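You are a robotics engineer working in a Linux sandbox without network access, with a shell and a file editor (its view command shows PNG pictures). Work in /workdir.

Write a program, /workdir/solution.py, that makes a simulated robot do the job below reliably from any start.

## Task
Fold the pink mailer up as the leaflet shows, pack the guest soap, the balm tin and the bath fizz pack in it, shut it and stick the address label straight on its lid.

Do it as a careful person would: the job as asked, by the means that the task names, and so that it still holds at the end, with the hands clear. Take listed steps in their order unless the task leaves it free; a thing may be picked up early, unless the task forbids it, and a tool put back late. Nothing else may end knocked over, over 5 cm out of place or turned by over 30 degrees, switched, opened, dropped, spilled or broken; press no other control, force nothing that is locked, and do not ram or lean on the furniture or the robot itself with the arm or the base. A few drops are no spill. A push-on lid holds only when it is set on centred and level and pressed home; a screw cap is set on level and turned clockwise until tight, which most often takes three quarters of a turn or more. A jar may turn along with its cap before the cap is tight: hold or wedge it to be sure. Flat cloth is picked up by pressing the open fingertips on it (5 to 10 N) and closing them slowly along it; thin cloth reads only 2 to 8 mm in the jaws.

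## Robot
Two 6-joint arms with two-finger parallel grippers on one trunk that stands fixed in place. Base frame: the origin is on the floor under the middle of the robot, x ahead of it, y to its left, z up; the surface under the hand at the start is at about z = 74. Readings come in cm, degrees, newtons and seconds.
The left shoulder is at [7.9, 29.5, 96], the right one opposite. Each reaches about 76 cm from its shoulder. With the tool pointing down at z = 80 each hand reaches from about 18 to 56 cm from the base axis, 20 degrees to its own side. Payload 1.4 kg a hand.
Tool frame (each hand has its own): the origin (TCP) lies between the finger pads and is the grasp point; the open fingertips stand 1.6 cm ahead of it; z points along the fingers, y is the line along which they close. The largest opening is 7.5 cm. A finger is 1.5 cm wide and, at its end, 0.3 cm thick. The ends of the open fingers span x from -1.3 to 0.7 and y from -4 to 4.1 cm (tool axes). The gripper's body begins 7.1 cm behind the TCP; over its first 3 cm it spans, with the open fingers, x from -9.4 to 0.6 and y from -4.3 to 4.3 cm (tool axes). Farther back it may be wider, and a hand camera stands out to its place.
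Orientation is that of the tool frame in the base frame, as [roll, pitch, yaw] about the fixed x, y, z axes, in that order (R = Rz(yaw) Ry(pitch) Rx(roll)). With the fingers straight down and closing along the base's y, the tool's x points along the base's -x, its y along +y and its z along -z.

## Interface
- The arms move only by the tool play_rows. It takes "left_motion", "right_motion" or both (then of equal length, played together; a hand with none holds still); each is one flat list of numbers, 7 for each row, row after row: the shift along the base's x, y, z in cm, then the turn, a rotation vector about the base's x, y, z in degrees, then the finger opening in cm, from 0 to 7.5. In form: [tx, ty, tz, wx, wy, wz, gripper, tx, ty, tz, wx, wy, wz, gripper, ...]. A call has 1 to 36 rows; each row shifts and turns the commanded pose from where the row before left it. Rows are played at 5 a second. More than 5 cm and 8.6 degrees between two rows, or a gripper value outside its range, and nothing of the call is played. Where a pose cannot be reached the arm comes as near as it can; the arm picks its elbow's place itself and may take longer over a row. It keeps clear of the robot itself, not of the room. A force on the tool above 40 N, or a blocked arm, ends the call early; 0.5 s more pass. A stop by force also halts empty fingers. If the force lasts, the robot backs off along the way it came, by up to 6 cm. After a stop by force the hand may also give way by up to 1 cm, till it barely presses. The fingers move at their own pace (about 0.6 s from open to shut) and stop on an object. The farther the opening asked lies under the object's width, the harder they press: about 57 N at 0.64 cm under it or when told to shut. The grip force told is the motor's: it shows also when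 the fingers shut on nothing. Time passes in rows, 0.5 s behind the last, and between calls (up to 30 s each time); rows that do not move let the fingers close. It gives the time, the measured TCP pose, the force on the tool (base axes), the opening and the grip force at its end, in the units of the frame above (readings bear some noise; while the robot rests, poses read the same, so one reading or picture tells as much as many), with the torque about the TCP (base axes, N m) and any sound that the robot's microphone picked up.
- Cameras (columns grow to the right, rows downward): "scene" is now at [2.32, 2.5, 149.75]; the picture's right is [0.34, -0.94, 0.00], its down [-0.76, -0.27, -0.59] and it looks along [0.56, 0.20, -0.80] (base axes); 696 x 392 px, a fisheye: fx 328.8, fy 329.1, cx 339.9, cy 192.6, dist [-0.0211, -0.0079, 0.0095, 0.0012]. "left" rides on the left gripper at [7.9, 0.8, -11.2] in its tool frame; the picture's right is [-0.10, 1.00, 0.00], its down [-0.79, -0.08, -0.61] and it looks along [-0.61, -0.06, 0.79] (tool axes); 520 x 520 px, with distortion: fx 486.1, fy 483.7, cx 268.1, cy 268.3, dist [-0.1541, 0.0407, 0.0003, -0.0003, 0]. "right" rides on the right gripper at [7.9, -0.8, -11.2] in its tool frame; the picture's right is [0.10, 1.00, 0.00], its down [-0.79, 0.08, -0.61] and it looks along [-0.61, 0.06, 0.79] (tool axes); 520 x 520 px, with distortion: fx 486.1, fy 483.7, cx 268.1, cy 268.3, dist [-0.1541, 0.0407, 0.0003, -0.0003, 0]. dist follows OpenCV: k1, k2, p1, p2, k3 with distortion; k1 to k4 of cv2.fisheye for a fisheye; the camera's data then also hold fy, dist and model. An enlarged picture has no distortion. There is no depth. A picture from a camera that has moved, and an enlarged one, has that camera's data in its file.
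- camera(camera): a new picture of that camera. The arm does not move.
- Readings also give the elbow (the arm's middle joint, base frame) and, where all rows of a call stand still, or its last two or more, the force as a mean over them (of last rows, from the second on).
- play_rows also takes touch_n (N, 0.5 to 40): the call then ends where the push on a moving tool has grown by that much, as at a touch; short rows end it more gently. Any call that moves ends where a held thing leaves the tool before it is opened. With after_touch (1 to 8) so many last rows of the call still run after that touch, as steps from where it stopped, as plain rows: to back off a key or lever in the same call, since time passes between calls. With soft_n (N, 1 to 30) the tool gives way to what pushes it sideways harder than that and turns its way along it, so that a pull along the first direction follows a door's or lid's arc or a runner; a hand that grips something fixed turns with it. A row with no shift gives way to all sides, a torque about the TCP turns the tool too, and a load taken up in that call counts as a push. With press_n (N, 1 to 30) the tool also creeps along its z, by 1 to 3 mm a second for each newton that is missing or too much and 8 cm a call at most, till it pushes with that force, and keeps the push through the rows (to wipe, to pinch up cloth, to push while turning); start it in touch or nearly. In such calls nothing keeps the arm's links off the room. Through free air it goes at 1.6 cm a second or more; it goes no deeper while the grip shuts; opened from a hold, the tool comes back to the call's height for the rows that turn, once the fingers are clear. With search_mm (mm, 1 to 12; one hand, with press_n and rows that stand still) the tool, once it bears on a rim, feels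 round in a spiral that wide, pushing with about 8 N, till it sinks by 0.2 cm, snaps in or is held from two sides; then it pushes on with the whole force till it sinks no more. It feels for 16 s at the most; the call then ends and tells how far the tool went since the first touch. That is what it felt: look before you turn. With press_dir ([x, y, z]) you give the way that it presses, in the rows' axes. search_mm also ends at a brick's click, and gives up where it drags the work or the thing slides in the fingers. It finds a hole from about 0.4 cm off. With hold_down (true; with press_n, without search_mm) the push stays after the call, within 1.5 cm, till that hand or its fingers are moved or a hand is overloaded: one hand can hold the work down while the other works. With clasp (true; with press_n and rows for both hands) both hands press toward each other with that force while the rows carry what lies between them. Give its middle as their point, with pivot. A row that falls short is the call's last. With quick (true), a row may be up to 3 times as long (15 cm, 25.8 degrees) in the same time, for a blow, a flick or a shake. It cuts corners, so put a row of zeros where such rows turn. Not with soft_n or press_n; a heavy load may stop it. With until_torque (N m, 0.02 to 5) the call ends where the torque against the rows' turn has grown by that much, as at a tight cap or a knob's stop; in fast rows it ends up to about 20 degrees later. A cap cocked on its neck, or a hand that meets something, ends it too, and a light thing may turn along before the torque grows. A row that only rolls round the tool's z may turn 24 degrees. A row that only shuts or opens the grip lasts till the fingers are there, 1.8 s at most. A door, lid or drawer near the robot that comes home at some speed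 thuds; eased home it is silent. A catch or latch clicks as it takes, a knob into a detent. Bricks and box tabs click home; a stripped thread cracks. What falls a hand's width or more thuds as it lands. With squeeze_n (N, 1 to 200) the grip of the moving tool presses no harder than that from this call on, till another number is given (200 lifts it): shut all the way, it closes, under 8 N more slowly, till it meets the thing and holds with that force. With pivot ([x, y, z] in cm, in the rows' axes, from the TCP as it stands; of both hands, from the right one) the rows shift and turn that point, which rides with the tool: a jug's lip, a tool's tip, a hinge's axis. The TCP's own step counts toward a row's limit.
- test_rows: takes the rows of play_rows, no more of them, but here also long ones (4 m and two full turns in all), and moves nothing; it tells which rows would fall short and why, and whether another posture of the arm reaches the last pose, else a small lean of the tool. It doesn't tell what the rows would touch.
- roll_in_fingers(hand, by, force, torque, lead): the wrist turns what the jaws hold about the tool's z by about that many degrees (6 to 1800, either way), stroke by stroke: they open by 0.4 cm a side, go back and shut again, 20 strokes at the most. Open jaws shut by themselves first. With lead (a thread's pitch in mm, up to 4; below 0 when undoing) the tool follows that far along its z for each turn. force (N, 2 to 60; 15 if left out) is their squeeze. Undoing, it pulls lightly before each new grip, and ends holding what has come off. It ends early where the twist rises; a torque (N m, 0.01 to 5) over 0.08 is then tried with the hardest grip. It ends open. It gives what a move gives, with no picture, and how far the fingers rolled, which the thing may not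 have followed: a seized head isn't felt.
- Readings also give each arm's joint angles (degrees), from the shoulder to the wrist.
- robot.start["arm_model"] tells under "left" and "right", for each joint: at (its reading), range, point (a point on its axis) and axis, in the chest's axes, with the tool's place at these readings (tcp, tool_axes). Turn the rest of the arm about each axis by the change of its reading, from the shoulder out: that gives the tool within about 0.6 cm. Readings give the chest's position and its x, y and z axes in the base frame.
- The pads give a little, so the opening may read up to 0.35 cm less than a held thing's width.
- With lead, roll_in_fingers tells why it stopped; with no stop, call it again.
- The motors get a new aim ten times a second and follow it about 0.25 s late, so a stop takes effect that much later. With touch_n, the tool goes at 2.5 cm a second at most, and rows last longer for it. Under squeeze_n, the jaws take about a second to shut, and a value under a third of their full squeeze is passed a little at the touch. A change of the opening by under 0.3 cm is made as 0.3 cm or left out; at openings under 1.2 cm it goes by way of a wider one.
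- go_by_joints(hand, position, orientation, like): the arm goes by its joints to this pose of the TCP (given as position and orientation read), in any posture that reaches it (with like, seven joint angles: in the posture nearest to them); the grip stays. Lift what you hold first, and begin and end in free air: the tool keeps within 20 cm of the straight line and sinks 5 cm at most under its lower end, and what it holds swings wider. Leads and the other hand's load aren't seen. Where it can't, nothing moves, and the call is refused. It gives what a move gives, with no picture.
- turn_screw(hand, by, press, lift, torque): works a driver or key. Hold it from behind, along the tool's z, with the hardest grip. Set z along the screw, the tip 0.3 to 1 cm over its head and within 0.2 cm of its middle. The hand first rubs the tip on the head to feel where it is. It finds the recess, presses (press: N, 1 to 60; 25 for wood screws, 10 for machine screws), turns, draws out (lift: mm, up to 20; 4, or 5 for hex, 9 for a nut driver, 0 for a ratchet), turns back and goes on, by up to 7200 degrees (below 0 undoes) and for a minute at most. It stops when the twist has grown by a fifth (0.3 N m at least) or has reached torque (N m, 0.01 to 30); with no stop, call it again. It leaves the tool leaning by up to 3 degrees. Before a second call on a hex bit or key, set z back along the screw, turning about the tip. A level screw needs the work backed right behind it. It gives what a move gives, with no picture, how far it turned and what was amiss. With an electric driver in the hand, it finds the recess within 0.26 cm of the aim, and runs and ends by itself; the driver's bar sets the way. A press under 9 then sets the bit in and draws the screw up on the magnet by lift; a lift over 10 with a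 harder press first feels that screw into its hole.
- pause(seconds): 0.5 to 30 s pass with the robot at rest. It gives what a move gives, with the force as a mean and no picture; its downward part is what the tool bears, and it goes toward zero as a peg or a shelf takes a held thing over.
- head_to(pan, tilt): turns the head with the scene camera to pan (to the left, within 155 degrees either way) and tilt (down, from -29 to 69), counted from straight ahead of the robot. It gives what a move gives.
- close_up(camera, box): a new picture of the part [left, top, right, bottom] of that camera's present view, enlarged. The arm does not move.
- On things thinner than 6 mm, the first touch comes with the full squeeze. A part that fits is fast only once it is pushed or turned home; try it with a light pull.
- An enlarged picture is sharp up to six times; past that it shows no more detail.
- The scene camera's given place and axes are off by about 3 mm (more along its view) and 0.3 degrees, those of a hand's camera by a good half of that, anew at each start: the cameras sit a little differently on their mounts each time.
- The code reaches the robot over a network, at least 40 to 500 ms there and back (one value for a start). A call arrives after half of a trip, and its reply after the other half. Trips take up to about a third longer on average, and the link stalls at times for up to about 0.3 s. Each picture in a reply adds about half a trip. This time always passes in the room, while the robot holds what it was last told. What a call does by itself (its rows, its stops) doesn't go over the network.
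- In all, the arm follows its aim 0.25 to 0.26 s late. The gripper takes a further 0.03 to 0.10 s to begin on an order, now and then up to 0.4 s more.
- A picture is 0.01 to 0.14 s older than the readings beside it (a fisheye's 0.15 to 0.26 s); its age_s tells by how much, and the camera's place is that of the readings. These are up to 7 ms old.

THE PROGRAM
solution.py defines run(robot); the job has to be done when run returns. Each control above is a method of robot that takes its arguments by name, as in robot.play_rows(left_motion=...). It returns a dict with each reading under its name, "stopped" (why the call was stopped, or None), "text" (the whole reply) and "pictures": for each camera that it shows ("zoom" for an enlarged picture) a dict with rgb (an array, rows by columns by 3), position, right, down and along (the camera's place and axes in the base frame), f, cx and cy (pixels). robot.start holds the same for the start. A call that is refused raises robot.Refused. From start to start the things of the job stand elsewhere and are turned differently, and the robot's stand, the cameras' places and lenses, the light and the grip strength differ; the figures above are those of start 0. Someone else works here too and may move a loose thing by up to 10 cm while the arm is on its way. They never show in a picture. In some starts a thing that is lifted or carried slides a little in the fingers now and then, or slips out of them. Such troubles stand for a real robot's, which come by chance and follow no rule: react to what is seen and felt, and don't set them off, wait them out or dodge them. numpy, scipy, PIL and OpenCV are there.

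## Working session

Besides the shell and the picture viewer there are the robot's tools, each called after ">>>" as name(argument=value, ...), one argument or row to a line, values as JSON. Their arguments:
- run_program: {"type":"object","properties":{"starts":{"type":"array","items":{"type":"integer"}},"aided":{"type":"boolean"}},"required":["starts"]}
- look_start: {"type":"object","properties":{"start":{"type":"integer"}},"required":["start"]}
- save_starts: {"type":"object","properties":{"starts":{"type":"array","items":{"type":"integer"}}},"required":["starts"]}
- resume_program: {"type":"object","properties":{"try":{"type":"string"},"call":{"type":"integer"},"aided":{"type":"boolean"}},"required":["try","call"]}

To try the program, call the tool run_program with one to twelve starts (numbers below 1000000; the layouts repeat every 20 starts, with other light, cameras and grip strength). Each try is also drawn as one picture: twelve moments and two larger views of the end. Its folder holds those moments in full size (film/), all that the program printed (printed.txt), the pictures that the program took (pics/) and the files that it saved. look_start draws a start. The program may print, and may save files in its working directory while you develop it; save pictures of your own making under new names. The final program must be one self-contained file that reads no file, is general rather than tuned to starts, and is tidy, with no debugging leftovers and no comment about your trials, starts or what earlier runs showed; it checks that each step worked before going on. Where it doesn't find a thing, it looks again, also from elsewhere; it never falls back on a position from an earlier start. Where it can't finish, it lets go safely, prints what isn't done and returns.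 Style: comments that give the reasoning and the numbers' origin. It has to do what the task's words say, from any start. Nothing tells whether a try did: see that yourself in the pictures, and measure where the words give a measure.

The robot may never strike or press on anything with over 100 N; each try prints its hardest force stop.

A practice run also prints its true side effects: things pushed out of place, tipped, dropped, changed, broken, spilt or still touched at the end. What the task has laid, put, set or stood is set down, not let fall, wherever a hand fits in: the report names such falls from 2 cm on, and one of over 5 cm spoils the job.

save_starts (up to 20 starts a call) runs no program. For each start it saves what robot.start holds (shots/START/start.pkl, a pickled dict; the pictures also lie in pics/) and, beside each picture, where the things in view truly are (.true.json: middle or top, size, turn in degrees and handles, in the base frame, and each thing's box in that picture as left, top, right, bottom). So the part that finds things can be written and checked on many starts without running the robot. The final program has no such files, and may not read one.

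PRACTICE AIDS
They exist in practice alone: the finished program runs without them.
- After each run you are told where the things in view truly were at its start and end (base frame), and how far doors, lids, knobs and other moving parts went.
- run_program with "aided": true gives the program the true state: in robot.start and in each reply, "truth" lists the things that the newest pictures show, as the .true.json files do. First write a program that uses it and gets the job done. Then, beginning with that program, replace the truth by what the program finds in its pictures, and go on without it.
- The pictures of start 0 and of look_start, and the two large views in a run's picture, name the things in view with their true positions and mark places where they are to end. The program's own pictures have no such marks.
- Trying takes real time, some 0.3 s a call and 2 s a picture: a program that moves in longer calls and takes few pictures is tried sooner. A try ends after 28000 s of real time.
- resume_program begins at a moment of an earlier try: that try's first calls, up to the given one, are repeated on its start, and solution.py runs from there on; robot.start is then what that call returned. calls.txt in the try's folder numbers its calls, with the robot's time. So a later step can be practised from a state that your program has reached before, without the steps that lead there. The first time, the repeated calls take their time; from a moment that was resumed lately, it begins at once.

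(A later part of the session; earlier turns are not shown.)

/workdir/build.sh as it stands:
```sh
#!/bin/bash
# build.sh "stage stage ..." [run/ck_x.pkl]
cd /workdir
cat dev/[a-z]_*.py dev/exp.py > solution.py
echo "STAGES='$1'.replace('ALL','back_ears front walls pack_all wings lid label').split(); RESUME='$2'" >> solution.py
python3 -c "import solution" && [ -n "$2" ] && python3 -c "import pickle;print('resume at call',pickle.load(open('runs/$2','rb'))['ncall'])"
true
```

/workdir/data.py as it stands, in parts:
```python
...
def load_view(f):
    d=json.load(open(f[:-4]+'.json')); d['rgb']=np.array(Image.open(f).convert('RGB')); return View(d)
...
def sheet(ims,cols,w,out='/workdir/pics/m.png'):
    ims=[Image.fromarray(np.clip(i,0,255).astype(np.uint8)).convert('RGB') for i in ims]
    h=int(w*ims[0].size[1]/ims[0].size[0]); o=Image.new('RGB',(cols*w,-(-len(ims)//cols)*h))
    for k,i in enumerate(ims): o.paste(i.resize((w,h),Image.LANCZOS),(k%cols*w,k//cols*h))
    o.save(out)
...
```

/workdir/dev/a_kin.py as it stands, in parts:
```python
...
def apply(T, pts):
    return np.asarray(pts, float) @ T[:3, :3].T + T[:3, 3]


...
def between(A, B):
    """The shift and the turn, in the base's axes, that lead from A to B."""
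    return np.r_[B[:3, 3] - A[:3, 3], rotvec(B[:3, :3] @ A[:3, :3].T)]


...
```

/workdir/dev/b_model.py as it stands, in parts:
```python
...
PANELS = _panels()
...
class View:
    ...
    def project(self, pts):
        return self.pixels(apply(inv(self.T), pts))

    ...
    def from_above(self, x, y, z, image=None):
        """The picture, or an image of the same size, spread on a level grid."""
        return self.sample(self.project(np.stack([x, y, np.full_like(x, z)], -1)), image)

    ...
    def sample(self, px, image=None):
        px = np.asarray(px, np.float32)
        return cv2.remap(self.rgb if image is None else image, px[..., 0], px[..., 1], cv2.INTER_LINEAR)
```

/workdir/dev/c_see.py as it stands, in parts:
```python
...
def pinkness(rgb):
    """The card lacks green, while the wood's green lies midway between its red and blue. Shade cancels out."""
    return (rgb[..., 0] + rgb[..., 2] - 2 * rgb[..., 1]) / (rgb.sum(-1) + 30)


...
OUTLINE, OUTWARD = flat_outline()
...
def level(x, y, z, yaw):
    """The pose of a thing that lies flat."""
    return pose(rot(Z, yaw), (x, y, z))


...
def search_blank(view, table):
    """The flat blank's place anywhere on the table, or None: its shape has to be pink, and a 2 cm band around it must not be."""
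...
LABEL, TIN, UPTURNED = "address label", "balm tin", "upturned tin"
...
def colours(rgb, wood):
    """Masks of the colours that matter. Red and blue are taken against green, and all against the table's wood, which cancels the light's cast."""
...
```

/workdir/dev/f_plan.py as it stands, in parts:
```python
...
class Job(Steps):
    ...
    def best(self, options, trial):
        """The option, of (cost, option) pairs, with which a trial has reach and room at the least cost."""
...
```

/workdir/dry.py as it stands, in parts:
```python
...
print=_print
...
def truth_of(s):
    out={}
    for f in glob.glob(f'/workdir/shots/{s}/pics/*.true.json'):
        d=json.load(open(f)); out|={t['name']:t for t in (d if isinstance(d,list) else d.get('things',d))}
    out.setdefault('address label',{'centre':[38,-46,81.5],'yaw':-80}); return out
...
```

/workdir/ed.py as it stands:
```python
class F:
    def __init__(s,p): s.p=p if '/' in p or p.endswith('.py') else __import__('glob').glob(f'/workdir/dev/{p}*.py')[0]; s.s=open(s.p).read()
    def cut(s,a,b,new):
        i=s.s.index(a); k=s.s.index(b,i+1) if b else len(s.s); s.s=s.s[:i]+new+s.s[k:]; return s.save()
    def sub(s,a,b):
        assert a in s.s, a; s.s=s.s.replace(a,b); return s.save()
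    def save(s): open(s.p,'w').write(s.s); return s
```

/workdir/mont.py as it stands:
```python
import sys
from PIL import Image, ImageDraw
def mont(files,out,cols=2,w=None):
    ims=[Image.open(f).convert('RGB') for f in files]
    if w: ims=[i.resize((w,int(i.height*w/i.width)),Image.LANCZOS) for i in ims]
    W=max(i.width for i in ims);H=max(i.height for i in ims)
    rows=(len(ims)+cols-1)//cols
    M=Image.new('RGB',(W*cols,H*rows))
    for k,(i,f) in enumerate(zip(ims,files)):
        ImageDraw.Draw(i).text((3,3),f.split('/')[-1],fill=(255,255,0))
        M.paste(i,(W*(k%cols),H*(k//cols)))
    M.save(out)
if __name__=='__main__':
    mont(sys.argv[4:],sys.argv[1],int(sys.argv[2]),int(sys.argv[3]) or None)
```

```bash
cd /workdir && cat dev/f_plan.py dev/g_run.py
```

```text
# ---- The plan --------------------------------------------------------------------------------------------------------------------------------------

# Both hands reach the upright lid's end only within about 2 cm before and behind this place; farther left, the label is out of reach.
LID_SITE = 46.5, 3.5


def near_hand(place):
    return "left" if place[1, 3] > -1 else "right"


class Job(Steps):
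    """Chooses where and with which hand each step is done, and checks it. The sites asked for are where the steps have the most reach; the angles
    asked for lie some degrees under those at which well-bent creases rest."""

    def best(self, options, trial):
        """The option, of (cost, option) pairs, with which a trial has reach and room at the least cost."""
        least, chosen = np.inf, None
        for cost, option in sorted(options, key=lambda pair: pair[0]):
            if cost >= least:
                break
            rehearsal = Rehearsal(self, least - cost)
            try:
                trial(rehearsal, option)
                least, chosen = cost + rehearsal.trouble, option
                shown = rehearsal.lacks  #dev
                if cost in (0, .5) and least > cost + .5: print('   nominal', self.stage, round(cost, 1), {k: round(float(v), 1) for k, v in shown.items() if v > 0})  #dev
            except NoRoom:
                pass
        if chosen is None:
            raise Failed("there is no way to reach it")
        if least > .9: print('   best', self.stage, round(least, 1), [(*c[:2, 3].round(1).tolist(), round(yaw_of(c))) if np.shape(c) == (4, 4) else c[:, 2].round(1).tolist() if np.shape(c) == (3, 3) else c for c in chosen], {k: round(float(v), 1) for k, v in shown.items() if v > 0})  #dev
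        return chosen

    def site(self, x, y, work, hands=(None,), turns=(0, -10, 10), fee=0.5):
        """The place nearest to (x, y), and the hand, that suit work(job, place, hand). Any place but the present one costs a fee."""
        def trial(job, option):
            job.park(*HANDS)
            work(job, *option)

        def cost(place):
            far = np.linalg.norm((place[0, 3] - x, (place[1, 3] - y) / 1.5, yaw_of(place) / 2)) / 4
            return far * far / 2 if place is self.box else far + fee

        places = [level(x + dx, y + dy, self.table, turn) for dx in range(-8, 7, 2) for dy in range(-12, 13, 2) for turn in turns]
        return self.best([(cost(place), (place, hand)) for place in places + [self.box] for hand in hands], trial)

    def attempt(self, what, step, *arguments, loose=(), hands=HANDS):
        """Try a step, and tell whether it went through. After a mishap the hands go away, one that stays to hold the mailer returns to its place
        and push, and the loose panels are measured anew."""
        holding = {hand: [(arm.goal, Push(arm.push[:3], TIP + arm.push[3:]))] for hand, arm in self.arm.items() if hand not in hands}
        try:
            step(*arguments)
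            return True
        except Failed as why:
            print(f"Mishap while trying to {what}: {why}.")
            self.back_off(hands)
            if holding:
                self.move(holding)
            self.look(*loose)
            return False

    def until(self, done, what, *step, tries=4, **how):
        """Repeat a step till it is seen to be done."""
        for _ in range(tries):
            if done():
                return
            self.attempt(what, *step, **how)
        if not done():
            raise Failed("could not " + what)

    def back_off(self, hands):
        """Put back what is carried and take both hands away, the one that holds the mailer down last."""
        left = self.arm["left"]
        if len(left.carried) and left.width > 1:
            self.go("left", STEADY, raised(left.now, max(0, self.table + 9 - left.now[2, 3])), CARRY, raised(self.taken, 5), SLOW, self.taken)
        left.carried = ()
        for hand in 2 * sorted(hands, key=lambda hand: hand == self.holder):
            try:
                self.withdraw(hand)
            except Failed as why:
                print(f"The {hand} hand was held up on its way back: {why}.")

    def give_up(self):
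        """Lay a label that is still held back on its feeder, and take the hands away."""
        if self.label_held:
            T = self.places[LABEL] @ pitched(*self.label_held[:2])
            self.go("right", CARRY, raised(T, 8), SLOW, raised(T, 0.3), 3, 3, pose(p=-4 * self.places[LABEL][:3, 0]) @ raised(T, 1))
        self.back_off(HANDS)

    def withdraw(self, hand):
        """Inside the mailer the fingers open only a little, so as not to spread its walls."""
        arm = self.arm[hand]
        height = apply(arm.now, TIP)[2] - self.table
        if height < 20:
            if hand == self.holder and height < 6 and self.angles["back"] > 70 > max(self.angles["left outer"], self.angles["right outer"]):
                self.lower_back(hand)
            self.leave(hand, 0 if arm.width < 0.1 else OPEN if height > 8 else min(OPEN, arm.width + 2))
        self.park(hand)

    def folded(self, panel, least):
        """A check of a crease's angle. After each vain try it is content with a degree less, as a near miss is no reason to give up."""
        demands = iter(range(least + 1, 0, -1))
        return lambda: self.angles[panel] > next(demands)

    def prepare(self):
        for _ in range(3):
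            try:
                if self.calibrate():
                    return self.survey()
            except Failed as why:
                print(f"Mishap while looking around: {why}.")
        raise Failed("could not make out the things on the table")

    def clutter_within(self, length, width):
        """The strips of clutter whose near edges lie so near the mailer's middle, as {name: (u, v)}."""
        edges = {name: apply(inv(self.box), body[:2].mean(0))[:2] for name, body in self.things.items() if name.startswith("clutter")}
        return {name: (u, v) for name, (u, v) in edges.items() if abs(u) < length and abs(v) < width}

    def uncover(self):
        """A cloth that lies on the tuck rides along with the blank. So the blank is drawn up by only 4.5 cm at a time, and the cloth is laid back
        by its nearest fold, till it is clear of the tuck's end (27 cm)."""
        def clear():
            self.find_clutter()
            return not self.clutter_within(27.8, 9)

        def work_free():
            self.slide(self.box @ pose(p=-4.5 * X))
            if clear():
                return
            u, v = min(self.clutter_within(27.8, 9).values())
            print('   fold', round(u, 1), round(v, 1), self.box[:2, 3])  #dev
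            for name in self.clutter_within(50, 16):
                del self.things[name]
            options = [((9 - far) / 2 + abs(heading) / 40, (hand, heading, u + 2.5, u + far, v))
                       for hand in HANDS for heading in (-20, -10, 10, 20) for far in range(6, 10)]
            self.lay_back(*self.best(options, lambda job, option: job.lay_back(*option)))

        if self.clutter_within(25.5, 7):
            self.until(clear, "free the tuck", work_free)

    def slide(self, place):
        """Drag the flat blank to a place, by whichever spots on it the hands reach best."""
        def stride():
            spots = {(0, 14.5): 0, (3, 9): 0.5, (-3, 9): 0.5, (15, 6): 1}
            options = [(spots[a] + spots[b] + abs(heading - 115) / 60, ((a, (b[0], -b[1])), heading))
                       for a in spots for b in spots for heading in (70, 95, 115, 140)]
            self.drag(place, *self.best(options, lambda job, option: job.drag(place, *option)))

        self.until(lambda: apart(self.box, place) < 1.8, "lay the mailer out", stride, tries=7)

    def lay_out(self):
        def work(job, place, hand):
            job.box = place
            for hand in HANDS:
                job.fold_back_ear(hand)
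            job.stroke(near_hand(place), level(36, place[1, 3], job.table, 0))

        self.slide(self.site(32, 0, work)[0])

    def back_ear(self, hand):
        self.lay_out()
        self.fold_back_ear(hand)

    def back_ears(self):
        self.uncover()
        for hand in HANDS:
            self.until(self.folded(hand + " back ear", 78), f"fold the {hand} back ear", self.back_ear, hand, loose=[hand + " back ear"])

    def carry_for(self, work, hands):
        """Carry the mailer by a back ear to where work(job, hand) has room, which also raises the back wall. Gives that hand."""
        def there(job, place, hand):
            job.box, job.angles["back"] = place, 36
            work(job, hand)
            job.stroke(near_hand(place), pose(p=4 * X) @ place, stay=True)

        for play in (1.5, 1.5, 2, 3, 4):
            place, hand = self.site(38, 0, there, hands)
            if apart(self.box, place) < play and self.angles["back"] > 29:
                self.park(hand)
                return hand
            self.stroke(near_hand(place), place)
        raise Failed("the back wall does not rise")

    def front_wall(self):
        def work(job, hand):
            job.fold_front(hand)
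            for hand in HANDS:
                job.fold_front_ear(hand)
            job.stand_front("left")

        self.fold_front(self.carry_for(work, ("right", "left")))

    def front_ear(self, hand):
        self.fold_front_ear(self.carry_for(Job.fold_front_ear, (hand,)))

    def upright_front(self):
        def nudge():
            self.stand_front(*self.best([(0, [hand]) for hand in HANDS], lambda job, option: job.stand_front(*option)))

        self.until(self.folded("front", 82), "stand the front wall up", nudge, loose=["front"])

    def front(self):
        self.until(self.folded("front", 83), "raise the front wall", self.front_wall, loose=["back", "front"])
        for hand in ("right", "left"):
            self.until(self.folded(hand + " front ear", 75), f"fold the {hand} front ear", self.front_ear, hand, loose=["front", hand + " front ear"])
        # Folding the ears strains the front wall outward, so it is to be stood up in any case.
        self.angles["front"] = min(self.angles["front"], 80)

    def walls(self):
        sides = {hand: side_panels(hand) for hand in HANDS}
        self.until(lambda: self.rolled, "roll the first side", self.first_side, loose=("back", "front", *sides["left"], *sides["right"]), tries=3)
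        self.until(lambda: len(self.rolled) == 2, "roll the second side", self.second_side, loose=sides[OTHER[self.rolled[0]]], tries=3)

    def roll(self, hand):
        loose = *side_panels(hand), "front"
        self.until(lambda: hand in self.rolled, f"roll the {hand} wall", self.roll_side, hand, loose=loose, hands=[hand], tries=3)

    def first_side(self):
        """The other hand holds the back wall upright by its ear. That is a hinge, so the mailer cannot be turned by it."""
        def work(job, place, holder):
            job.stroke(holder, place, stay=True)
            job.roll(OTHER[holder])

        self.upright_front()
        work(self, *self.site(41, 0, work, [hand for hand in HANDS if self.angles[hand + " outer"] < 25], turns=(0,)))

    def second_side(self):
        """The first side becomes the handle before the ear is let go."""
        holder, hand = self.rolled[0], OTHER[self.rolled[0]]

        def work(job, place, _):
            job.box = place
            job.hold_wall(holder)
            job.roll(hand)

        self.hold_wall(holder)
        self.withdraw(hand)
        self.shift(holder, self.site(41, 0, work)[0], 1)
        self.roll(hand)

    def set_for_packing(self):
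        def work(job, place, hand):
            job.box = place
            for name, size in GIFTS.items():
                job.go("left", size[1], job.gift_grip(name, place @ pose(p=(*BERTHS[name][:2], CARD))))

        self.park(OTHER[self.holder])
        self.shift(self.holder, self.site(42, -4, work)[0])
        self.release()

    def pack(self, name):
        """A gift that has slipped may lie anywhere, also in the box. It is taken again where the fingers have room, and set down properly."""
        def cost(opening, turn, roll, lean):
            q = ik("left", self.gift_grip(name, gift, turn, roll, lean))[0]
            cramped = max(0, 0.4 - around.gaps(arm_parts("left", q, opening)[:4]).min())
            return (abs(roll) + abs(lean)) / 8 + abs(q[5]) / 200 + (OPEN - opening) / 2 + 5 * cramped

        gift = self.find(name)
        if self.packed(name):
            return
        walls = [body for panel, body in panel_bodies(self.box, self.angles).items() if panel != "base"]
        around = Fences(walls + [apply(self.places[other], BODIES[other]) for other in GIFTS if other != name])
        grips = product({OPEN, min(OPEN, GIFTS[name][1] + 1.4)}, range(0, 360, 30 if name == TIN else 180), range(-18, 19, 3), (0, -8, 8, -16))
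        self.take_gift(name, *self.best([(cost(*grip), grip) for grip in grips], lambda job, grip: job.take_gift(name, *grip)))
        self.lay_gift(name)
        self.park("left")
        self.look()
        self.find(name)

    def packed(self, name):
        """Whether a gift has been set down, and its middle is inside the walls."""
        return name in self.laid and within(self.box, self.places[name], 4.5, 6)

    def pack_all(self):
        self.attempt("set the box out for packing", self.set_for_packing)
        for name in GIFTS:
            self.until(lambda: self.packed(name), f"pack the {name}", self.pack, name, tries=7)
            self.things.pop(name, None)

    def wing(self, hand):
        """The site for the second wing is to suit the lid as well."""
        holder = OTHER[hand]

        def work(job, place, _):
            job.box = place
            job.hold_wall(holder, *BEFORE_WING)
            job.fold_wing(hand)
            if hand == "right":
                job.park(*HANDS)
                job.close()
            else:
                job.park("right")
                job.hold_wall("left", *BEFORE_WING)

        self.hold_wall(holder, *BEFORE_WING)
        self.shift(holder, self.site(*LID_SITE, work)[0], 0.7)
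        self.until(self.folded(hand + " wing", 79), f"fold the {hand} wing", self.fold_wing, hand, loose=[hand + " wing"], hands=[hand])
        self.release()

    def wings(self):
        for hand in HANDS:
            self.until(self.folded(hand + " wing", 79), f"fold the {hand} wing", self.wing, hand, loose=[hand + " wing"], tries=3)

    def shut(self):
        def work(job, place, hand):
            if place is not job.box:
                job.hold_wall(hand, *BEFORE_WING)
                job.shift(hand, place, 0)
                job.release()
            job.close()

        if self.angles["lid"] > 62:
            self.press_lid()
        else:
            work(self, *self.site(*LID_SITE, work, HANDS, fee=2.5))

    def lid(self):
        self.until(self.is_shut, "shut the lid", self.shut, loose=["lid", "tuck"], tries=6)

    def move_label(self):
        def work(job, option):
            grip, first, second, yaw = option
            job.until(lambda: yaw_of(job.box) > yaw - 6, "turn the box", lambda: job.swivel(yaw - yaw_of(job.box)))
            job.take_label(grip, first)
            job.label_held = grip, first, second
            job.stick_label(grip, second)

        if self.label_held:
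            return self.stick_label(*self.label_held[::2])
        self.expect(not within(self.box, self.find(LABEL), 9, 12), "the label has come down askew")
        options = [(abs(turn - 20) / 60 + abs(first - 33) / 12 + abs(second - 33) / 12, (label_grip(side, side * turn), first, second, -90))
                   for side in (1, -1) for turn in range(-90, 31, 10) for first in (25, 33, 41, 47) for second in (33, 41, 49)]
        # A feeder close to the trunk leaves room only for a steep hand, for which the box has to be turned.
        options += [(3, (label_grip(-1, -45), 72, 33, yaw)) for yaw in (30, 20)]
        work(self, self.best(options, work))

    def labelled(self):
        self.look()
        return self.seen_at("scene", LABEL, self.box @ LABEL_SPOT) is not None

    def label(self):
        self.until(self.labelled, "stick the label on", self.move_label, tries=3)
        self.expect(any(self.attempt("press the label on", self.smooth_label) for _ in range(3)), "could not press the label on")
        off = inv(self.box @ LABEL_SPOT) @ self.confirm("scene", LABEL, self.box @ LABEL_SPOT)
        self.expect(abs(yaw_of(off)) < 8 and abs(off[0, 3]) < 1.5, "the label does not sit straight on the lid")


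class NoRoom(Exception):
    pass


class Rehearsal(Job):
    """Goes through steps in thought, and sums how many cm of room they lack. It gives up beyond a bound."""

    def __init__(self, job, bound):
        self.__dict__.update(job.__dict__, arm={hand: copy.copy(arm) for hand, arm in job.arm.items()},
                             angles=dict(job.angles), things=dict(job.things), places=dict(job.places))
        self.bound, self.lacks, self.trouble = bound, {}, 0

    def lack(self, what, amount):
        if amount > 0: what += ':' + next(f.name for f in __import__('traceback').extract_stack()[::-1][2:] if f.name not in ('go', 'approach', 'follow', 'land', 'let_go')) if DEBUG else ''  #dev
        self.lacks[what] = max(self.lacks.get(what, 0), amount)
        self.trouble = sum(self.lacks.values())
        if self.trouble >= self.bound:
            raise NoRoom

    def rooted(self, body):
        """What rests on the table is continued far down, so that an overlap of flat things is measured sideways."""
        return np.r_[body, body[body[:, 2] < self.table + 1] - 30 * Z]

    def move(self, paths, **options):
        """Wanted are 5 degrees to the joints' stops, 1.8 cm to the trunk, 1.5 cm between the hands and 1 cm to other things."""
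        card = list(panel_bodies(self.box, self.angles).values())
        things, mailer, trunk = Fences(map(self.rooted, self.things.values())), Fences(card), Fences(TRUNK)
        for name, gap in zip(self.things, things.gaps(map(self.rooted, card)).min(0)):
            self.lack(name.split()[0], max(1 - gap, 1 - 3 * gap))
        for hand, path in paths.items():
            arm, other = self.arm[hand], Fences(self.arm[OTHER[hand]].aimed_parts[4:])
            for item in path:
                for goal in item if isinstance(item, tuple) else [item]:
                    if isinstance(goal, Push):
                        arm.push = goal.force
                    elif np.isscalar(goal):
                        arm.grip = arm.width = goal
                    elif not isinstance(goal, Pace):
                        arm.q, margin = ik(hand, goal)
                        self.lack("reach", np.inf if margin < 1 else (5 - margin) / 2)
                parts, aimed = arm_parts(hand, arm.q, arm.grip), arm.aimed_parts
                for name, gap in zip(("trunk", "shoulder", "shoulder"), trunk.gaps(aimed).min(0)):
                    self.lack(name, 2 * (1.8 - gap))
                self.lack("hands", 1.5 - other.gaps(aimed[4:]).min())
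                self.lack("mailer", -mailer.gaps(parts[7:]).min())
                self.lack("table", self.table + 0.7 - min(part[:, 2].min() for part in parts[6:]))
                for name, gap in zip(self.things, things.gaps(parts[2:]).min(0)):
                    self.lack(name.split()[0], 1 - gap)
            arm.q_read = arm.motors(arm.q)

    def expect(self, condition, complaint):
        pass

    def look(self, *loose, behind=()):
        return 0

    def find(self, name):
        return self.places[name]

    def seen_at(self, camera, name, expected):
        return expected

    def grasp(self, hand, what, thinnest, thickest, **how):
        self.arm[hand].grip = self.arm[hand].width = thinnest


def run(robot):
    job = Job(robot)
    stages = [("folding the mailer up", [job.prepare, job.back_ears, job.front, job.walls]), ("packing the gifts", [job.pack_all]),
              ("shutting the mailer", [job.wings, job.lid]), ("sticking the label on straight", [job.label])]
    try:
        while stages:
            for step in stages[0][1]:
                step()
            del stages[0]
        print("The mailer is folded, packed, shut and labelled.")
    except Failed as why:
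        print(f"Stopped: {why}. Not done: {', '.join(what for what, _ in stages)}.")
        try:
            job.give_up()
        except Failed as trouble:
            print(f"The hands could not be cleared: {trouble}.")
```

```bash
cd /workdir && grep -n "class View" -A62 dev/b_model.py dev/b_shape.py | cut -d- -f3- | head -90; grep -n "class Rig" dev/d_move.py; sed -n '/def zoom/,$p' dev/d_move.py
```

```text
dev/b_model.py:52:class View:
    """A picture with its camera: T is the pose, f and c are focal lengths and centre, k is the distortion."""

    def __init__(self, pic):
        self.rgb = np.asarray(pic["rgb"], np.float32)
        axes = np.c_[pic["right"], pic["down"], pic["along"]]
        self.T = pose(Rot.from_matrix(axes).as_matrix(), pic["position"])
        self.f, self.c = np.array([pic["f"], pic.get("fy", pic["f"])]), np.array([pic["cx"], pic["cy"]])
        self.model, self.k = pic.get("model"), pic.get("dist")

    def pixels(self, cam):
        """Pixels of points given in the camera's own frame."""
        xy = cam[..., :2] / np.maximum(cam[..., 2:], 1e-3)
        r2 = (xy ** 2).sum(-1, keepdims=True) + 1e-12
        if self.model == "fisheye":
            t = np.arctan(np.sqrt(r2))
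            xy = xy * t * np.polyval([*self.k[3::-1], 1], t * t) / np.sqrt(r2)
        elif self.model:
            r2 = np.minimum(r2, 1.5)
            xy = xy * (1 + self.k[0] * r2 + self.k[1] * r2 ** 2 + self.k[4] * r2 ** 3)
        return xy * self.f + self.c

    def project(self, pts):
        return self.pixels(apply(inv(self.T), pts))

    def on_level(self, px, z):
        """Where the ray through a pixel of an enlarged picture, which has no distortion, meets the height z."""
        ray = self.T[:3, :3] @ np.r_[(px - self.c) / self.f, 1]
        return self.T[:3, 3] + ray * (z - self.T[2, 3]) / ray[2]

    def from_above(self, x, y, z, image=None):
        """The picture, or an image of the same size, spread on a level grid."""
        return self.sample(self.project(np.stack([x, y, np.full_like(x, z)], -1)), image)

    def halved(self):
        view = copy.copy(self)
        view.rgb, view.f, view.c = halved(self.rgb), self.f / 2, self.c / 2 - 0.25
        return view

    def inside(self, px, margin=2):
        h, w = self.rgb.shape[:2]
        return (px[..., 0] >= margin) & (px[..., 0] < w - 1 - margin) & (px[..., 1] >= margin) & (px[..., 1] < h - 1 - margin)

    def sample(self, px, image=None):
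        px = np.asarray(px, np.float32)
        return cv2.remap(self.rgb if image is None else image, px[..., 0], px[..., 1], cv2.INTER_LINEAR)
121:class Rig:
    def zoom(self, middle, radius):
        """An enlarged scene picture of a ball of that radius."""
        spokes = np.array([self.scene.T[:3, k] * s for k in (0, 1) for s in (1, -1)])
        px = self.scene.project(np.asarray(middle) + radius * spokes)
        size = np.array(self.scene.rgb.shape[1::-1])
        box = np.r_[np.clip(px.min(0), 0, size - 20), np.clip(px.max(0), 20, size)]
        view = View(self.call("close_up", camera="scene", box=[int(b) for b in box])["pictures"]["zoom"])
        view.T = view.T @ self.scene_mount
        return view

    def overview(self, pan=0, tilt=58):
        if self.head != (pan, tilt):
            self.head = pan, tilt
            self.call("head_to", pan=pan, tilt=tilt)
            self.call("pause", seconds=0.5)
        self.scene = View(self.call("camera", camera="scene")["pictures"]["scene"])
        self.scene.T = self.scene.T @ self.scene_mount
        return self.scene

    def hand_view(self, hand):
        arm = self.arm[hand]
        view = View(self.call("camera", camera=hand)["pictures"][hand])
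        view.on_tool = inv(arm.read) @ view.T
        view.T = arm.now @ view.on_tool @ arm.mount
        return view

    def park(self, *hands):
        """Beside the shoulders the hands hide nothing and leave each other room."""
        places = {hand: pose(aim(SIDE[hand] * 40, 0), (25, SIDE[hand] * 46, 98)) for hand in hands}
        paths = {hand: [T] for hand, T in places.items() if not np.allclose(T, self.arm[hand].goal)}
        if paths:
            self.move(paths, speed=20, swing=True)

    def calibrate(self):
        """Find the flat blank, and view it with each hand's camera in six attitudes that spread over the wrist's range. Each view refines the errors
        of arms and cameras; the joints' lags in these moves give their friction."""
        self.park(*HANDS)
        self.scene_mount = np.eye(4)
        for pan, tilt in ((0, 58), (15, 50), (-15, 50), (0, 66)):
            blank = search_blank(self.overview(pan, tilt), self.table)
            if blank is not None:
                break
        else:
            raise Failed("the mailer was not found")
        view = self.zoom(apply(blank, (6, 0, 0)), 24)
        above = Sighting(view, inv(view.T) @ blank, (25, 12, 6, 4, 3))
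        self.wood, sights = {"scene": above.wood}, []
        for hand, arm in self.arm.items():
            s, lags = SIDE[hand], []
            middle = apply(blank, (3, 0, 0))
            bearing = np.degrees(np.arctan2(middle[1] - 30 * s, middle[0] - 6))
            for turn, tilt, roll, distance in ((0, 20, 85, 32), (-50, 35, 100, 26), (-30, 12, 20, 31),
                                               (0, 5, -10, 26), (40, 30, -110, 31), (-40, 30, -50, 27)):
                R = aim(bearing + s * turn, tilt, s * roll)
                # The camera's place and line of sight in tool axes are those of the robot's description.
                T = tool(middle, R, np.array([7.9, 0, -11.2]) + distance * np.array([-0.61, 0, 0.79]))
                T[2, 3] = max(T[2, 3], self.table + 11)
                T[0, 3] = max(T[0, 3], 33)
                while ik(hand, T)[1] < 6 and ik(hand, T)[0][2] < 70:
                    T[:3, 3] -= rot(Z, bearing) @ X
                if ik(hand, T)[1] < 3:
                    continue
                self.go(hand, T, speed=20, swing=True, rest=3)
                view = self.hand_view(hand)
                sight = Sighting(view, inv(view.T) @ blank, (60, 40, 25, 15, 8, 5, 4))
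                lags.append((arm.way, ik(hand, arm.sent)[0] - arm.q_read))
                print(hand, sight.good, len(sight.points), arm.q.round())  #dev
                if sight.good:
                    sights.append((arm, arm.q_read, arm.way, view.on_tool, sight))
                    blank = self.adjust(blank, above, sights)
                    self.wood[hand] = sight.wood
            way, lag = np.array(lags).transpose(1, 2, 0)
            for j in range(6):
                A = np.r_[np.c_[np.ones(way.shape[1]), way[j]], np.eye(2)]
                arm.bias[j], arm.friction[j] = np.linalg.lstsq(A, np.r_[lag[j], arm.bias[j], arm.friction[j]], rcond=None)[0]
            self.park(hand)
        self.box = blank
        self.overview()
        return self.look() < 1.5 and all(sum(sight[0] is arm for sight in sights) >= 3 for arm in self.arm.values())

    def adjust(self, blank, above, sights):
        """Fit the blank's place, the table's height and the errors of arms and cameras so that all sightings agree. Gives the blank's place."""
        def weights(sight):
            return np.linalg.cholesky(np.linalg.inv(np.linalg.inv(sight.information) + np.diag(np.repeat((0.04, 0.08), 3) ** 2))).T

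        def offset(A, B):
            D = inv(A) @ B
            return np.r_[D[:3, 3], rotvec(D[:3, :3])]

        def adopt(x):
            for arm, y in zip(self.arm.values(), x[10:].reshape(2, -1)):
                shoulder = pose(p=(6, 30 * SIDE[arm.hand], 96))
                arm.offset, arm.mount, arm.stand = y[:6], nudge(y[6:12]), shoulder @ nudge(np.r_[y[12:], 0]) @ inv(shoulder)
            self.table, self.scene_mount = 74 + x[2], nudge(x[4:10])
            return level(blank[0, 3] + x[0], blank[1, 3] + x[1], self.table, yaw_of(blank) + x[3])

        def misfit(x):
            place = adopt(x)
            cameras = [above.view.T @ self.scene_mount]
            cameras += [arm.stand @ fk(arm.hand, q + arm.offset + slack(q, way)) @ on_tool @ arm.mount for arm, q, way, on_tool, _ in sights]
            errors = np.concatenate([W @ offset(sight.blank, inv(camera) @ place) for camera, (sight, W) in zip(cameras, weighted)])
            return np.r_[x / spread, errors / (1 + (errors / 3) ** 2) ** 0.25]

        # Likely sizes of the errors, after the robot's description: joints, camera mount, shoulder; then blank, scene camera, both arms.
        per_arm = [0.6, 0.35, 0.2, 1.7, 1.6, 2.2] + [0.17, 0.17, 0.25] + [0.13] * 3 + [0.43] * 3 + [0.7] * 2
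        spread = np.array([3, 3, 0.1, 5] + [0.25, 0.25, 0.4] + [0.25] * 3 + 2 * per_arm)
        weighted = [(sight, weights(sight)) for sight in [above] + [sight[-1] for sight in sights]]
        fit = least_squares(misfit, 0 * spread, x_scale=spread, ftol=1e-4)
        self.dev_fit = fit.x, fit.fun[44:].std()  #dev
        return adopt(fit.x)
```

```bash
cd /workdir && python3 mont.py pics/m.png 2 800 keep/62/005_scene.png shots/231/pics/000_scene.png shots/237/pics/000_left.png shots/227/pics/000_right.png; ls shots/231 shots/231/pics
```

```text
shots/231:
pics
start.pkl

shots/231/pics:
000_left.json
000_left.png
000_left.true.json
000_right.json
000_right.png
000_right.true.json
000_scene.json
000_scene.png
000_scene.true.json
```

View /workdir/pics/m.png

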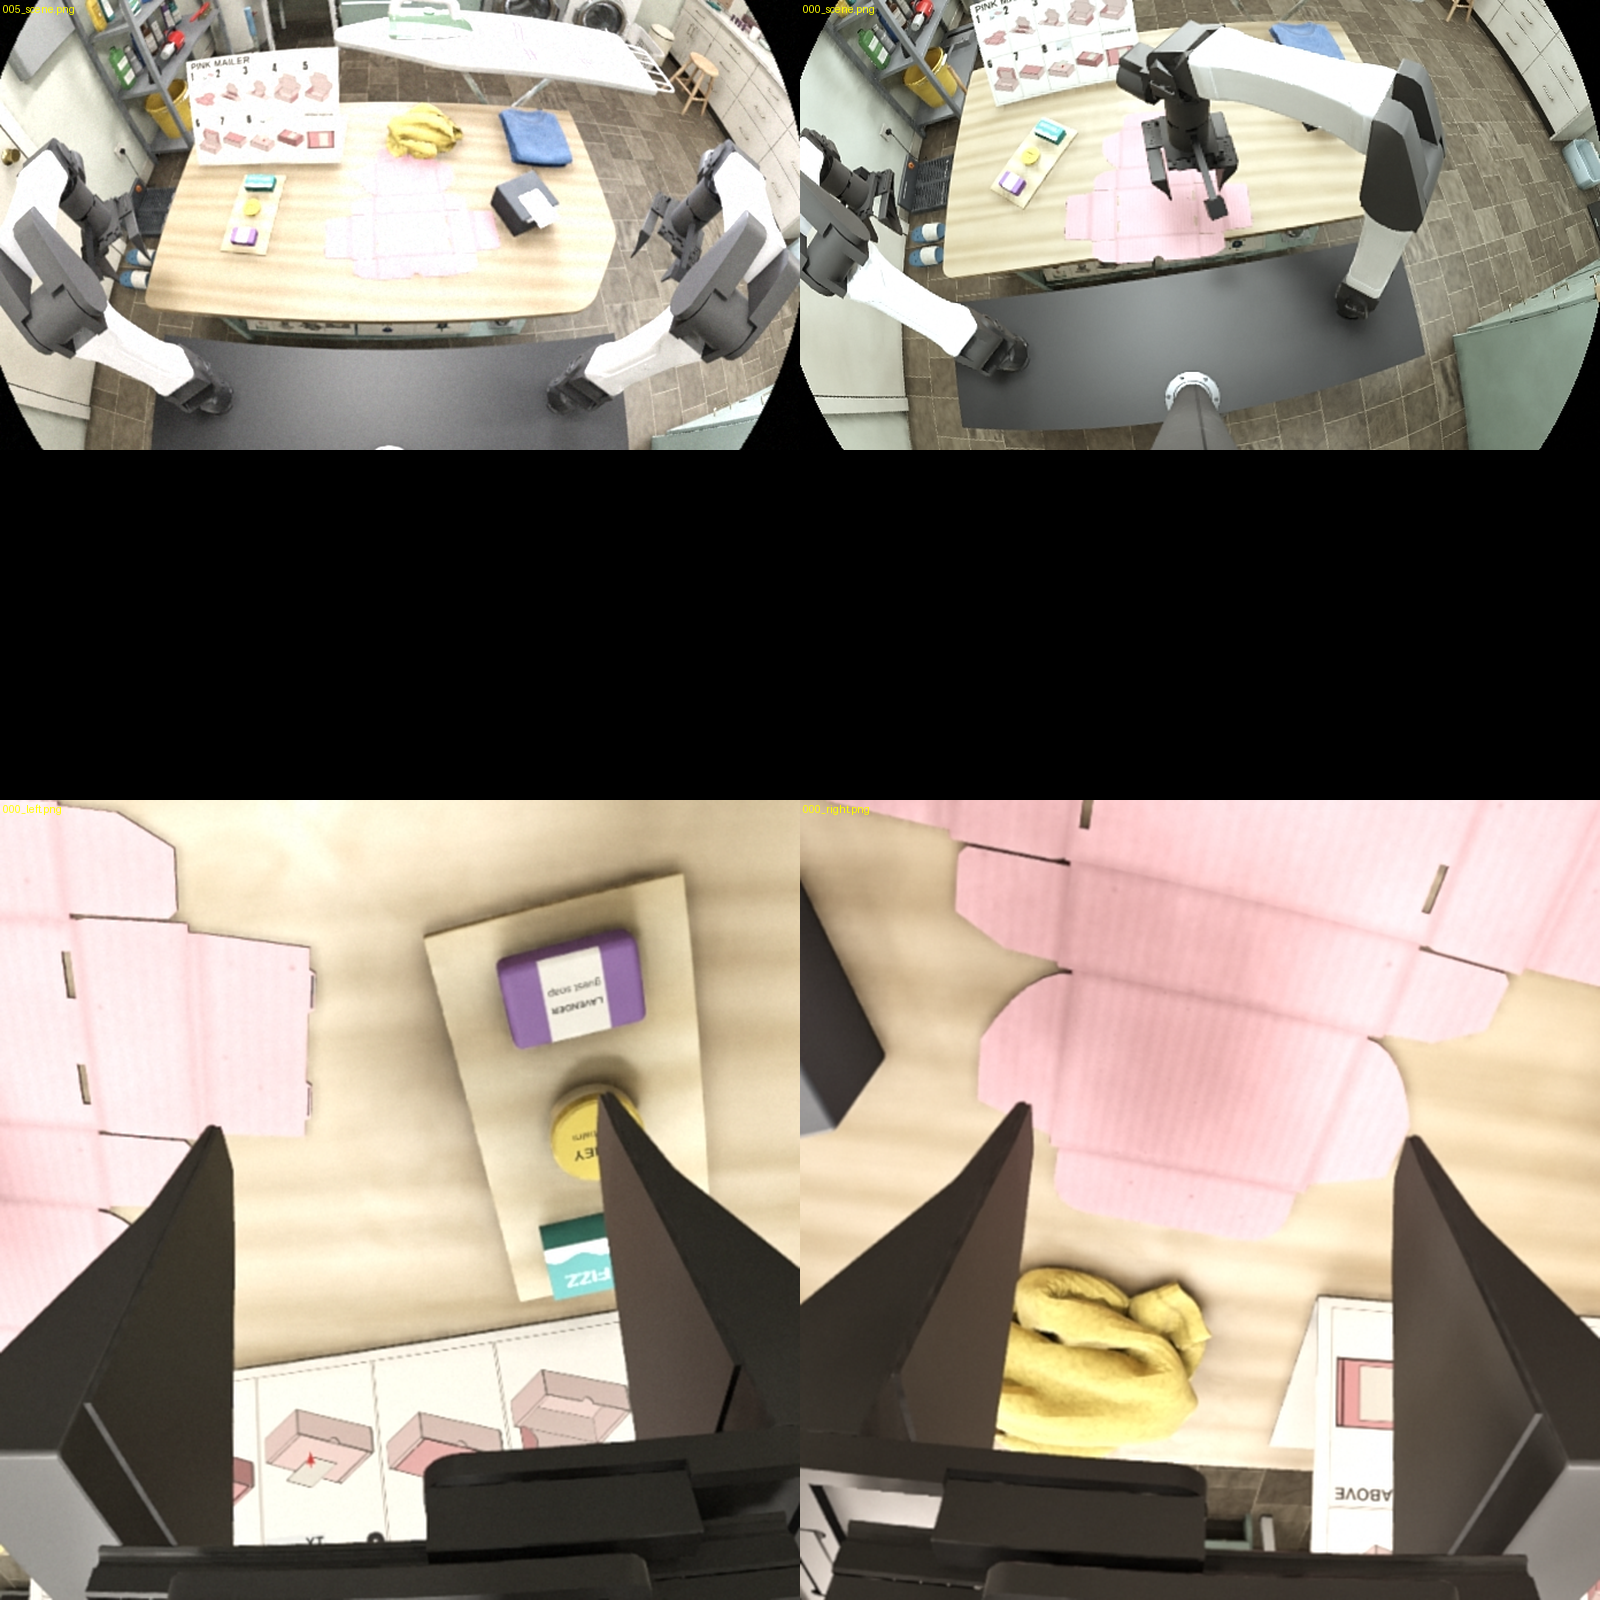

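```bash
cd /workdir && cat > /tmp/sc.py <<'E'
exec(open('/workdir/data.py').read())
def stats(v,box,name):
    rgb=cv2.GaussianBlur(v.rgb,(0,0),1)
    x, y = np.meshgrid(np.arange(22, 62, .5), np.arange(-25, 25, .5), indexing="ij")
    c=v.from_above(x,y,74,rgb)
    m=np.zeros(x.shape,np.uint8)
    for p in PANELS.values():
        pts=apply(box,np.c_[np.array(p[3]),np.zeros(len(p[3]))])
        cv2.fillPoly(m,[np.round(np.c_[(pts[:,1]+25)*2,(pts[:,0]-22)*2]).astype(np.int32)],1)
    card=cv2.erode(m,np.ones((5,5)))>0; wood=cv2.dilate(m,np.ones((7,7)))==0
    print(name)
    for n,k in (('card',card),('wood',wood)):
        cc=c[k&(c.mean(-1)>120)&(c[...,0]>=c[...,2]-3)]; o=np.argsort(cc[:,1]); 
        for part in np.array_split(cc[o],5):
            p=pinkness(part); print('  ',n,np.median(part,0).round(),np.percentile(p,(5,50,95)).round(3), np.percentile((part[:,2]-part[:,1])/(part.sum(1)+30),(5,50,95)).round(3))
for s,f in ((62,'keep/62/005_scene.png'),(231,'shots/231/pics/000_scene.png'),(217,'shots/217/pics/000_scene.png'),(246,'shots/246/pics/000_scene.png'),(200,'shots/200/pics/000_scene.png')):
    t=truth_of(s%20)['pink mailer']; stats(load_view(f),level(*t['centre'][:2],74,t['yaw']+90),s)
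E
python3 /tmp/sc.py
```

```text
62
   card [254. 247. 251.] [0.01 0.01 0.04] [-0.    0.01  0.01]
   card [254. 252. 254.] [0.   0.01 0.01] [-0.    0.    0.01]
   card [254. 253. 254.] [-0.  0.  0.] [-0.  0.  0.]
   card [254. 254. 254.] [-0.  0.  0.] [-0.  0.  0.]
   card [255. 255. 255.] [-0. -0.  0.] [-0. -0.  0.]
   wood [211. 201. 176.] [-0.03 -0.02 -0.01] [-0.06 -0.04 -0.03]
   wood [254. 247. 216.] [-0.04 -0.03 -0.03] [-0.04 -0.04 -0.04]
   wood [254. 251. 223.] [-0.04 -0.03 -0.02] [-0.04 -0.04 -0.02]
   wood [254. 254. 231.] [-0.04 -0.03 -0.01] [-0.04 -0.03 -0.01]
   wood [255. 254. 237.] [-0.03 -0.02 -0.01] [-0.03 -0.02 -0.01]
231
   card [192. 173. 171.] [-0.02  0.04  0.07] [-0.01  0.    0.01]
   card [248. 216. 222.] [0.03 0.05 0.06] [0.   0.01 0.01]
   card [254. 234. 241.] [0.03 0.04 0.04] [0.01 0.01 0.01]
   card [255. 239. 247.] [0.03 0.03 0.03] [0.01 0.01 0.01]
   card [255. 244. 252.] [0.02 0.02 0.03] [0.01 0.01 0.01]
   wood [190. 191. 171.] [-0.07 -0.03 -0.01] [-0.05 -0.04 -0.01]
   wood [238. 231. 201.] [-0.04 -0.04 -0.03] [-0.05 -0.04 -0.04]
   wood [244. 239. 209.] [-0.04 -0.03 -0.03] [-0.04 -0.04 -0.04]
   wood [248. 244. 217.] [-0.03 -0.03 -0.03] [-0.04 -0.04 -0.03]
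   wood [253. 250. 224.] [-0.03 -0.03 -0.02] [-0.04 -0.04 -0.02]
217
   card [193. 163. 158.] [-0.01  0.06  0.09] [-0.02 -0.   -0.  ]
   card [243. 192. 190.] [0.05 0.08 0.08] [-0.01 -0.   -0.  ]
   card [254. 211. 210.] [0.04 0.06 0.07] [-0.01 -0.    0.  ]
   card [255. 221. 221.] [0.04 0.04 0.05] [-0.01 -0.    0.  ]
   card [255. 230. 230.] [0.02 0.03 0.04] [-0.  0.  0.]
   wood [217. 196. 159.] [-0.03 -0.03 -0.02] [-0.07 -0.06 -0.05]
   wood [237. 217. 179.] [-0.03 -0.03 -0.03] [-0.06 -0.06 -0.05]
   wood [245. 225. 188.] [-0.03 -0.03 -0.02] [-0.06 -0.05 -0.05]
   wood [250. 231. 194.] [-0.03 -0.03 -0.02] [-0.06 -0.05 -0.05]
   wood [254. 238. 203.] [-0.04 -0.03 -0.02] [-0.05 -0.05 -0.04]
246
   card [171. 132. 131.] [0.06 0.08 0.09] [-0.01 -0.    0.  ]
   card [197. 161. 161.] [0.06 0.07 0.07] [-0.01 -0.    0.  ]
   card [204. 169. 169.] [0.06 0.06 0.07] [-0. -0.  0.]
   card [208. 173. 172.] [0.06 0.06 0.06] [-0. -0.  0.]
   card [211. 176. 176.] [0.06 0.06 0.06] [-0. -0.  0.]
   wood [150. 137. 109.] [-0.04 -0.04  0.05] [-0.08 -0.07 -0.02]
   wood [157. 154. 138.] [-0.04 -0.03 -0.02] [-0.07 -0.03 -0.02]
   wood [172. 159. 132.] [-0.04 -0.03 -0.02] [-0.07 -0.06 -0.02]
   wood [182. 170. 139.] [-0.04 -0.04 -0.02] [-0.07 -0.06 -0.03]
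   wood [191. 180. 149.] [-0.04 -0.03 -0.01] [-0.06 -0.06 -0.02]
200
   card [188. 143. 141.] [0.   0.09 0.1 ] [-0.01 -0.   -0.  ]
   card [213. 163. 162.] [0.06 0.09 0.1 ] [-0.01 -0.    0.  ]
   card [234. 185. 184.] [0.06 0.08 0.08] [-0.01 -0.    0.  ]
   card [248. 201. 201.] [0.06 0.07 0.07] [-0.01  0.    0.  ]
   card [253. 206. 206.] [0.06 0.07 0.07] [-0.01 -0.    0.  ]
   wood [185. 162. 131.] [-0.02 -0.02 -0.01] [-0.07 -0.07 -0.04]
   wood [210. 186. 151.] [-0.02 -0.02 -0.02] [-0.07 -0.06 -0.06]
   wood [219. 196. 161.] [-0.02 -0.02 -0.01] [-0.06 -0.06 -0.05]
   wood [225. 202. 169.] [-0.02 -0.02 -0.01] [-0.06 -0.05 -0.04]
   wood [233. 215. 187.] [-0.02 -0.01 -0.01] [-0.05 -0.04 -0.02]
```

```bash
cd /workdir && cp -r dev dev_bak_134 && cat > /tmp/e.py <<'E'
from ed import F
f=F('c_see')
f.sub('''def pinkness(rgb):
    """The card lacks green, while the wood's green lies midway between its red and blue. Shade cancels out."""
    return (rgb[..., 0] + rgb[..., 2] - 2 * rgb[..., 1]) / (rgb.sum(-1) + 30)
''','''def tint(rgb):
    """The card lacks green, while the wood's green lies midway between its red and blue. Shade cancels out."""
    return (rgb[..., 0] + rgb[..., 2] - 2 * rgb[..., 1]) / (rgb.sum(-1) + 30)


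def pinkness(rgb, wood):
    """0 on the wood and 1 on the card, whose tint is about 0.1 higher. The card is hardly brighter than the wood; where a camera overexposes
    both, the card's tint fades to nothing as its green nears 255."""
    card = np.minimum(tint(wood) + 0.1, (255 - np.minimum(rgb[..., 1], wood[1] + 10)) / 600)
    return (tint(rgb) - tint(wood)) / np.maximum(card - tint(wood), 0.035)
''')
f.sub('''    p = pinkness(rgb)
    lit = rgb.mean(-1) > 90
    wood = np.percentile(p[lit & (x > 20) & (x < 65) & (abs(y) < 45)], 35)
    seen = ((p > wood + 0.05) & lit).astype(np.float32) - ((p < wood + 0.03) & lit)
''','''    lit = rgb.mean(-1) > 90
    top = rgb[lit & (x > 20) & (x < 65) & (abs(y) < 45)]
    pink = pinkness(rgb, np.median(top[tint(top) < np.percentile(tint(top), 70)], axis=0))
    seen = ((pink > 0.5) & lit).astype(np.float32) - ((pink < 0.3) & lit)
''')
f.sub('''        # The card's pinkness lies about 0.1 over the wood's, so the line between them is drawn at 0.05.
        pink = np.clip((pinkness(self.view.rgb) - pinkness(wood) - 0.05) / 0.03, -1, 1).astype(np.float32)
''','''        pink = np.clip((pinkness(self.view.rgb, wood) - 0.5) / 0.3, -1, 1).astype(np.float32)
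''')
f.sub('''    return level(*best[1:]) if best[0] > 0.35 else None''','''    search_blank.dev = best[0], seen, pink  #dev
    return level(*best[1:]) if best[0] > 0.35 else None''')
E
PYTHONPATH=. python3 /tmp/e.py; grep -n "pinkness" dev/[a-gz]_*.py; ./build.sh "prepare x_v ALL" >/dev/null; cat > /tmp/sb.py <<'E'
exec(open('/workdir/data.py').read())
ims=[]
for s,f in ((62,'keep/62/005_scene.png'),(62,'keep/62/008_scene.png'),(62,'keep/62/014_scene.png'),(231,'shots/231/pics/000_scene.png'),(217,'shots/217/pics/000_scene.png'),(246,'shots/246/pics/000_scene.png')):
    t=truth_of(s%20)['pink mailer']; b=search_blank(load_view(f),74); sc,seen_,pink=search_blank.dev
    print(s,round(sc,2),None if b is None else between(b,level(*t['centre'][:2],74,t['yaw']+90)).round(1))
    ims.append(np.clip(pink,0,1)[::-1,::-1][40:180]*255)
sheet(ims,3,520)
E
python3 /tmp/sb.py
```

```text
dev/c_see.py:11:def pinkness(rgb, wood):
dev/c_see.py:73:    pink = pinkness(rgb, np.median(top[tint(top) < np.percentile(tint(top), 70)], axis=0))
dev/c_see.py:176:        pink = np.clip((pinkness(self.view.rgb, wood) - 0.5) / 0.3, -1, 1).astype(np.float32)
62 0.86 [-0.4 -0.5  0.   0.   0.   0. ]
62 0.86 [-0.4 -0.5  0.   0.   0.   0. ]
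62 0.86 [-0.4 -0.5  0.   0.   0.   0. ]
231 0.68 [ 0.3  0.   0.   0.   0.  -2. ]
217 0.59 [-0.6 -0.5  0.   0.   0.   0. ]
246 0.61 [0.  0.1 0.  0.  0.  0. ]
```

View /workdir/pics/m.png

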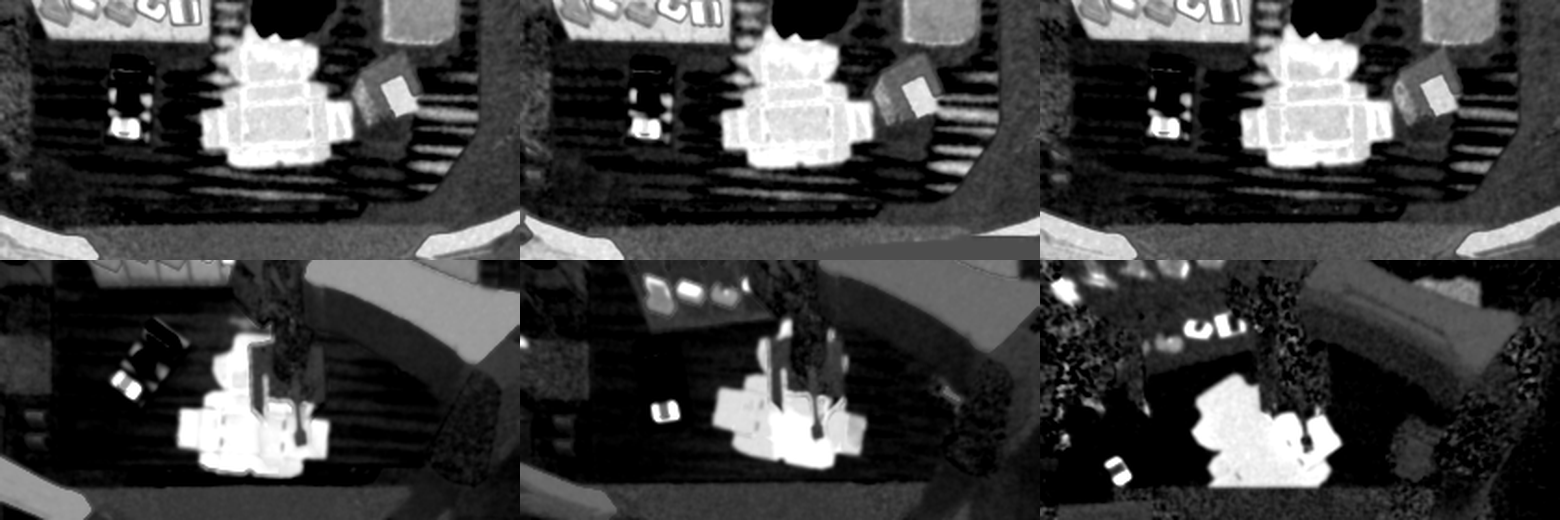

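```bash
cd /workdir && cat > /tmp/cm.py <<'E'
exec(open('/workdir/data.py').read())
ims=[]
for s,f in ((62,'keep/62/005_scene.png'),(231,'shots/231/pics/000_scene.png'),(217,'shots/217/pics/000_scene.png')):
    t=truth_of(s%20)['pink mailer']; v=load_view(f); b=search_blank(v,74)
    px=v.project(apply(b,OUTLINE+1.5*OUTWARD)); c=v.sample(px[None])[0]; wood=np.median(c[c.mean(1)>170],0); print(s,wood)
    x, y = np.meshgrid(np.arange(85, 15, -0.25), np.arange(60, -60, -0.25), indexing="ij")
    rgb=v.from_above(x,y,74); m=colours(rgb,wood)
    ims+= [rgb, np.dstack([m['clutter'],m[LABEL],m['dark']])*255, np.dstack([m['guest soap'],m['bath fizz pack'],m[TIN]])*255]
sheet(ims,3,520)
E
python3 /tmp/cm.py
```

```text
62 [253.95 251.17 225.28]
231 [242.94 237.43 209.45]
217 [244.52 224.59 187.92]
```

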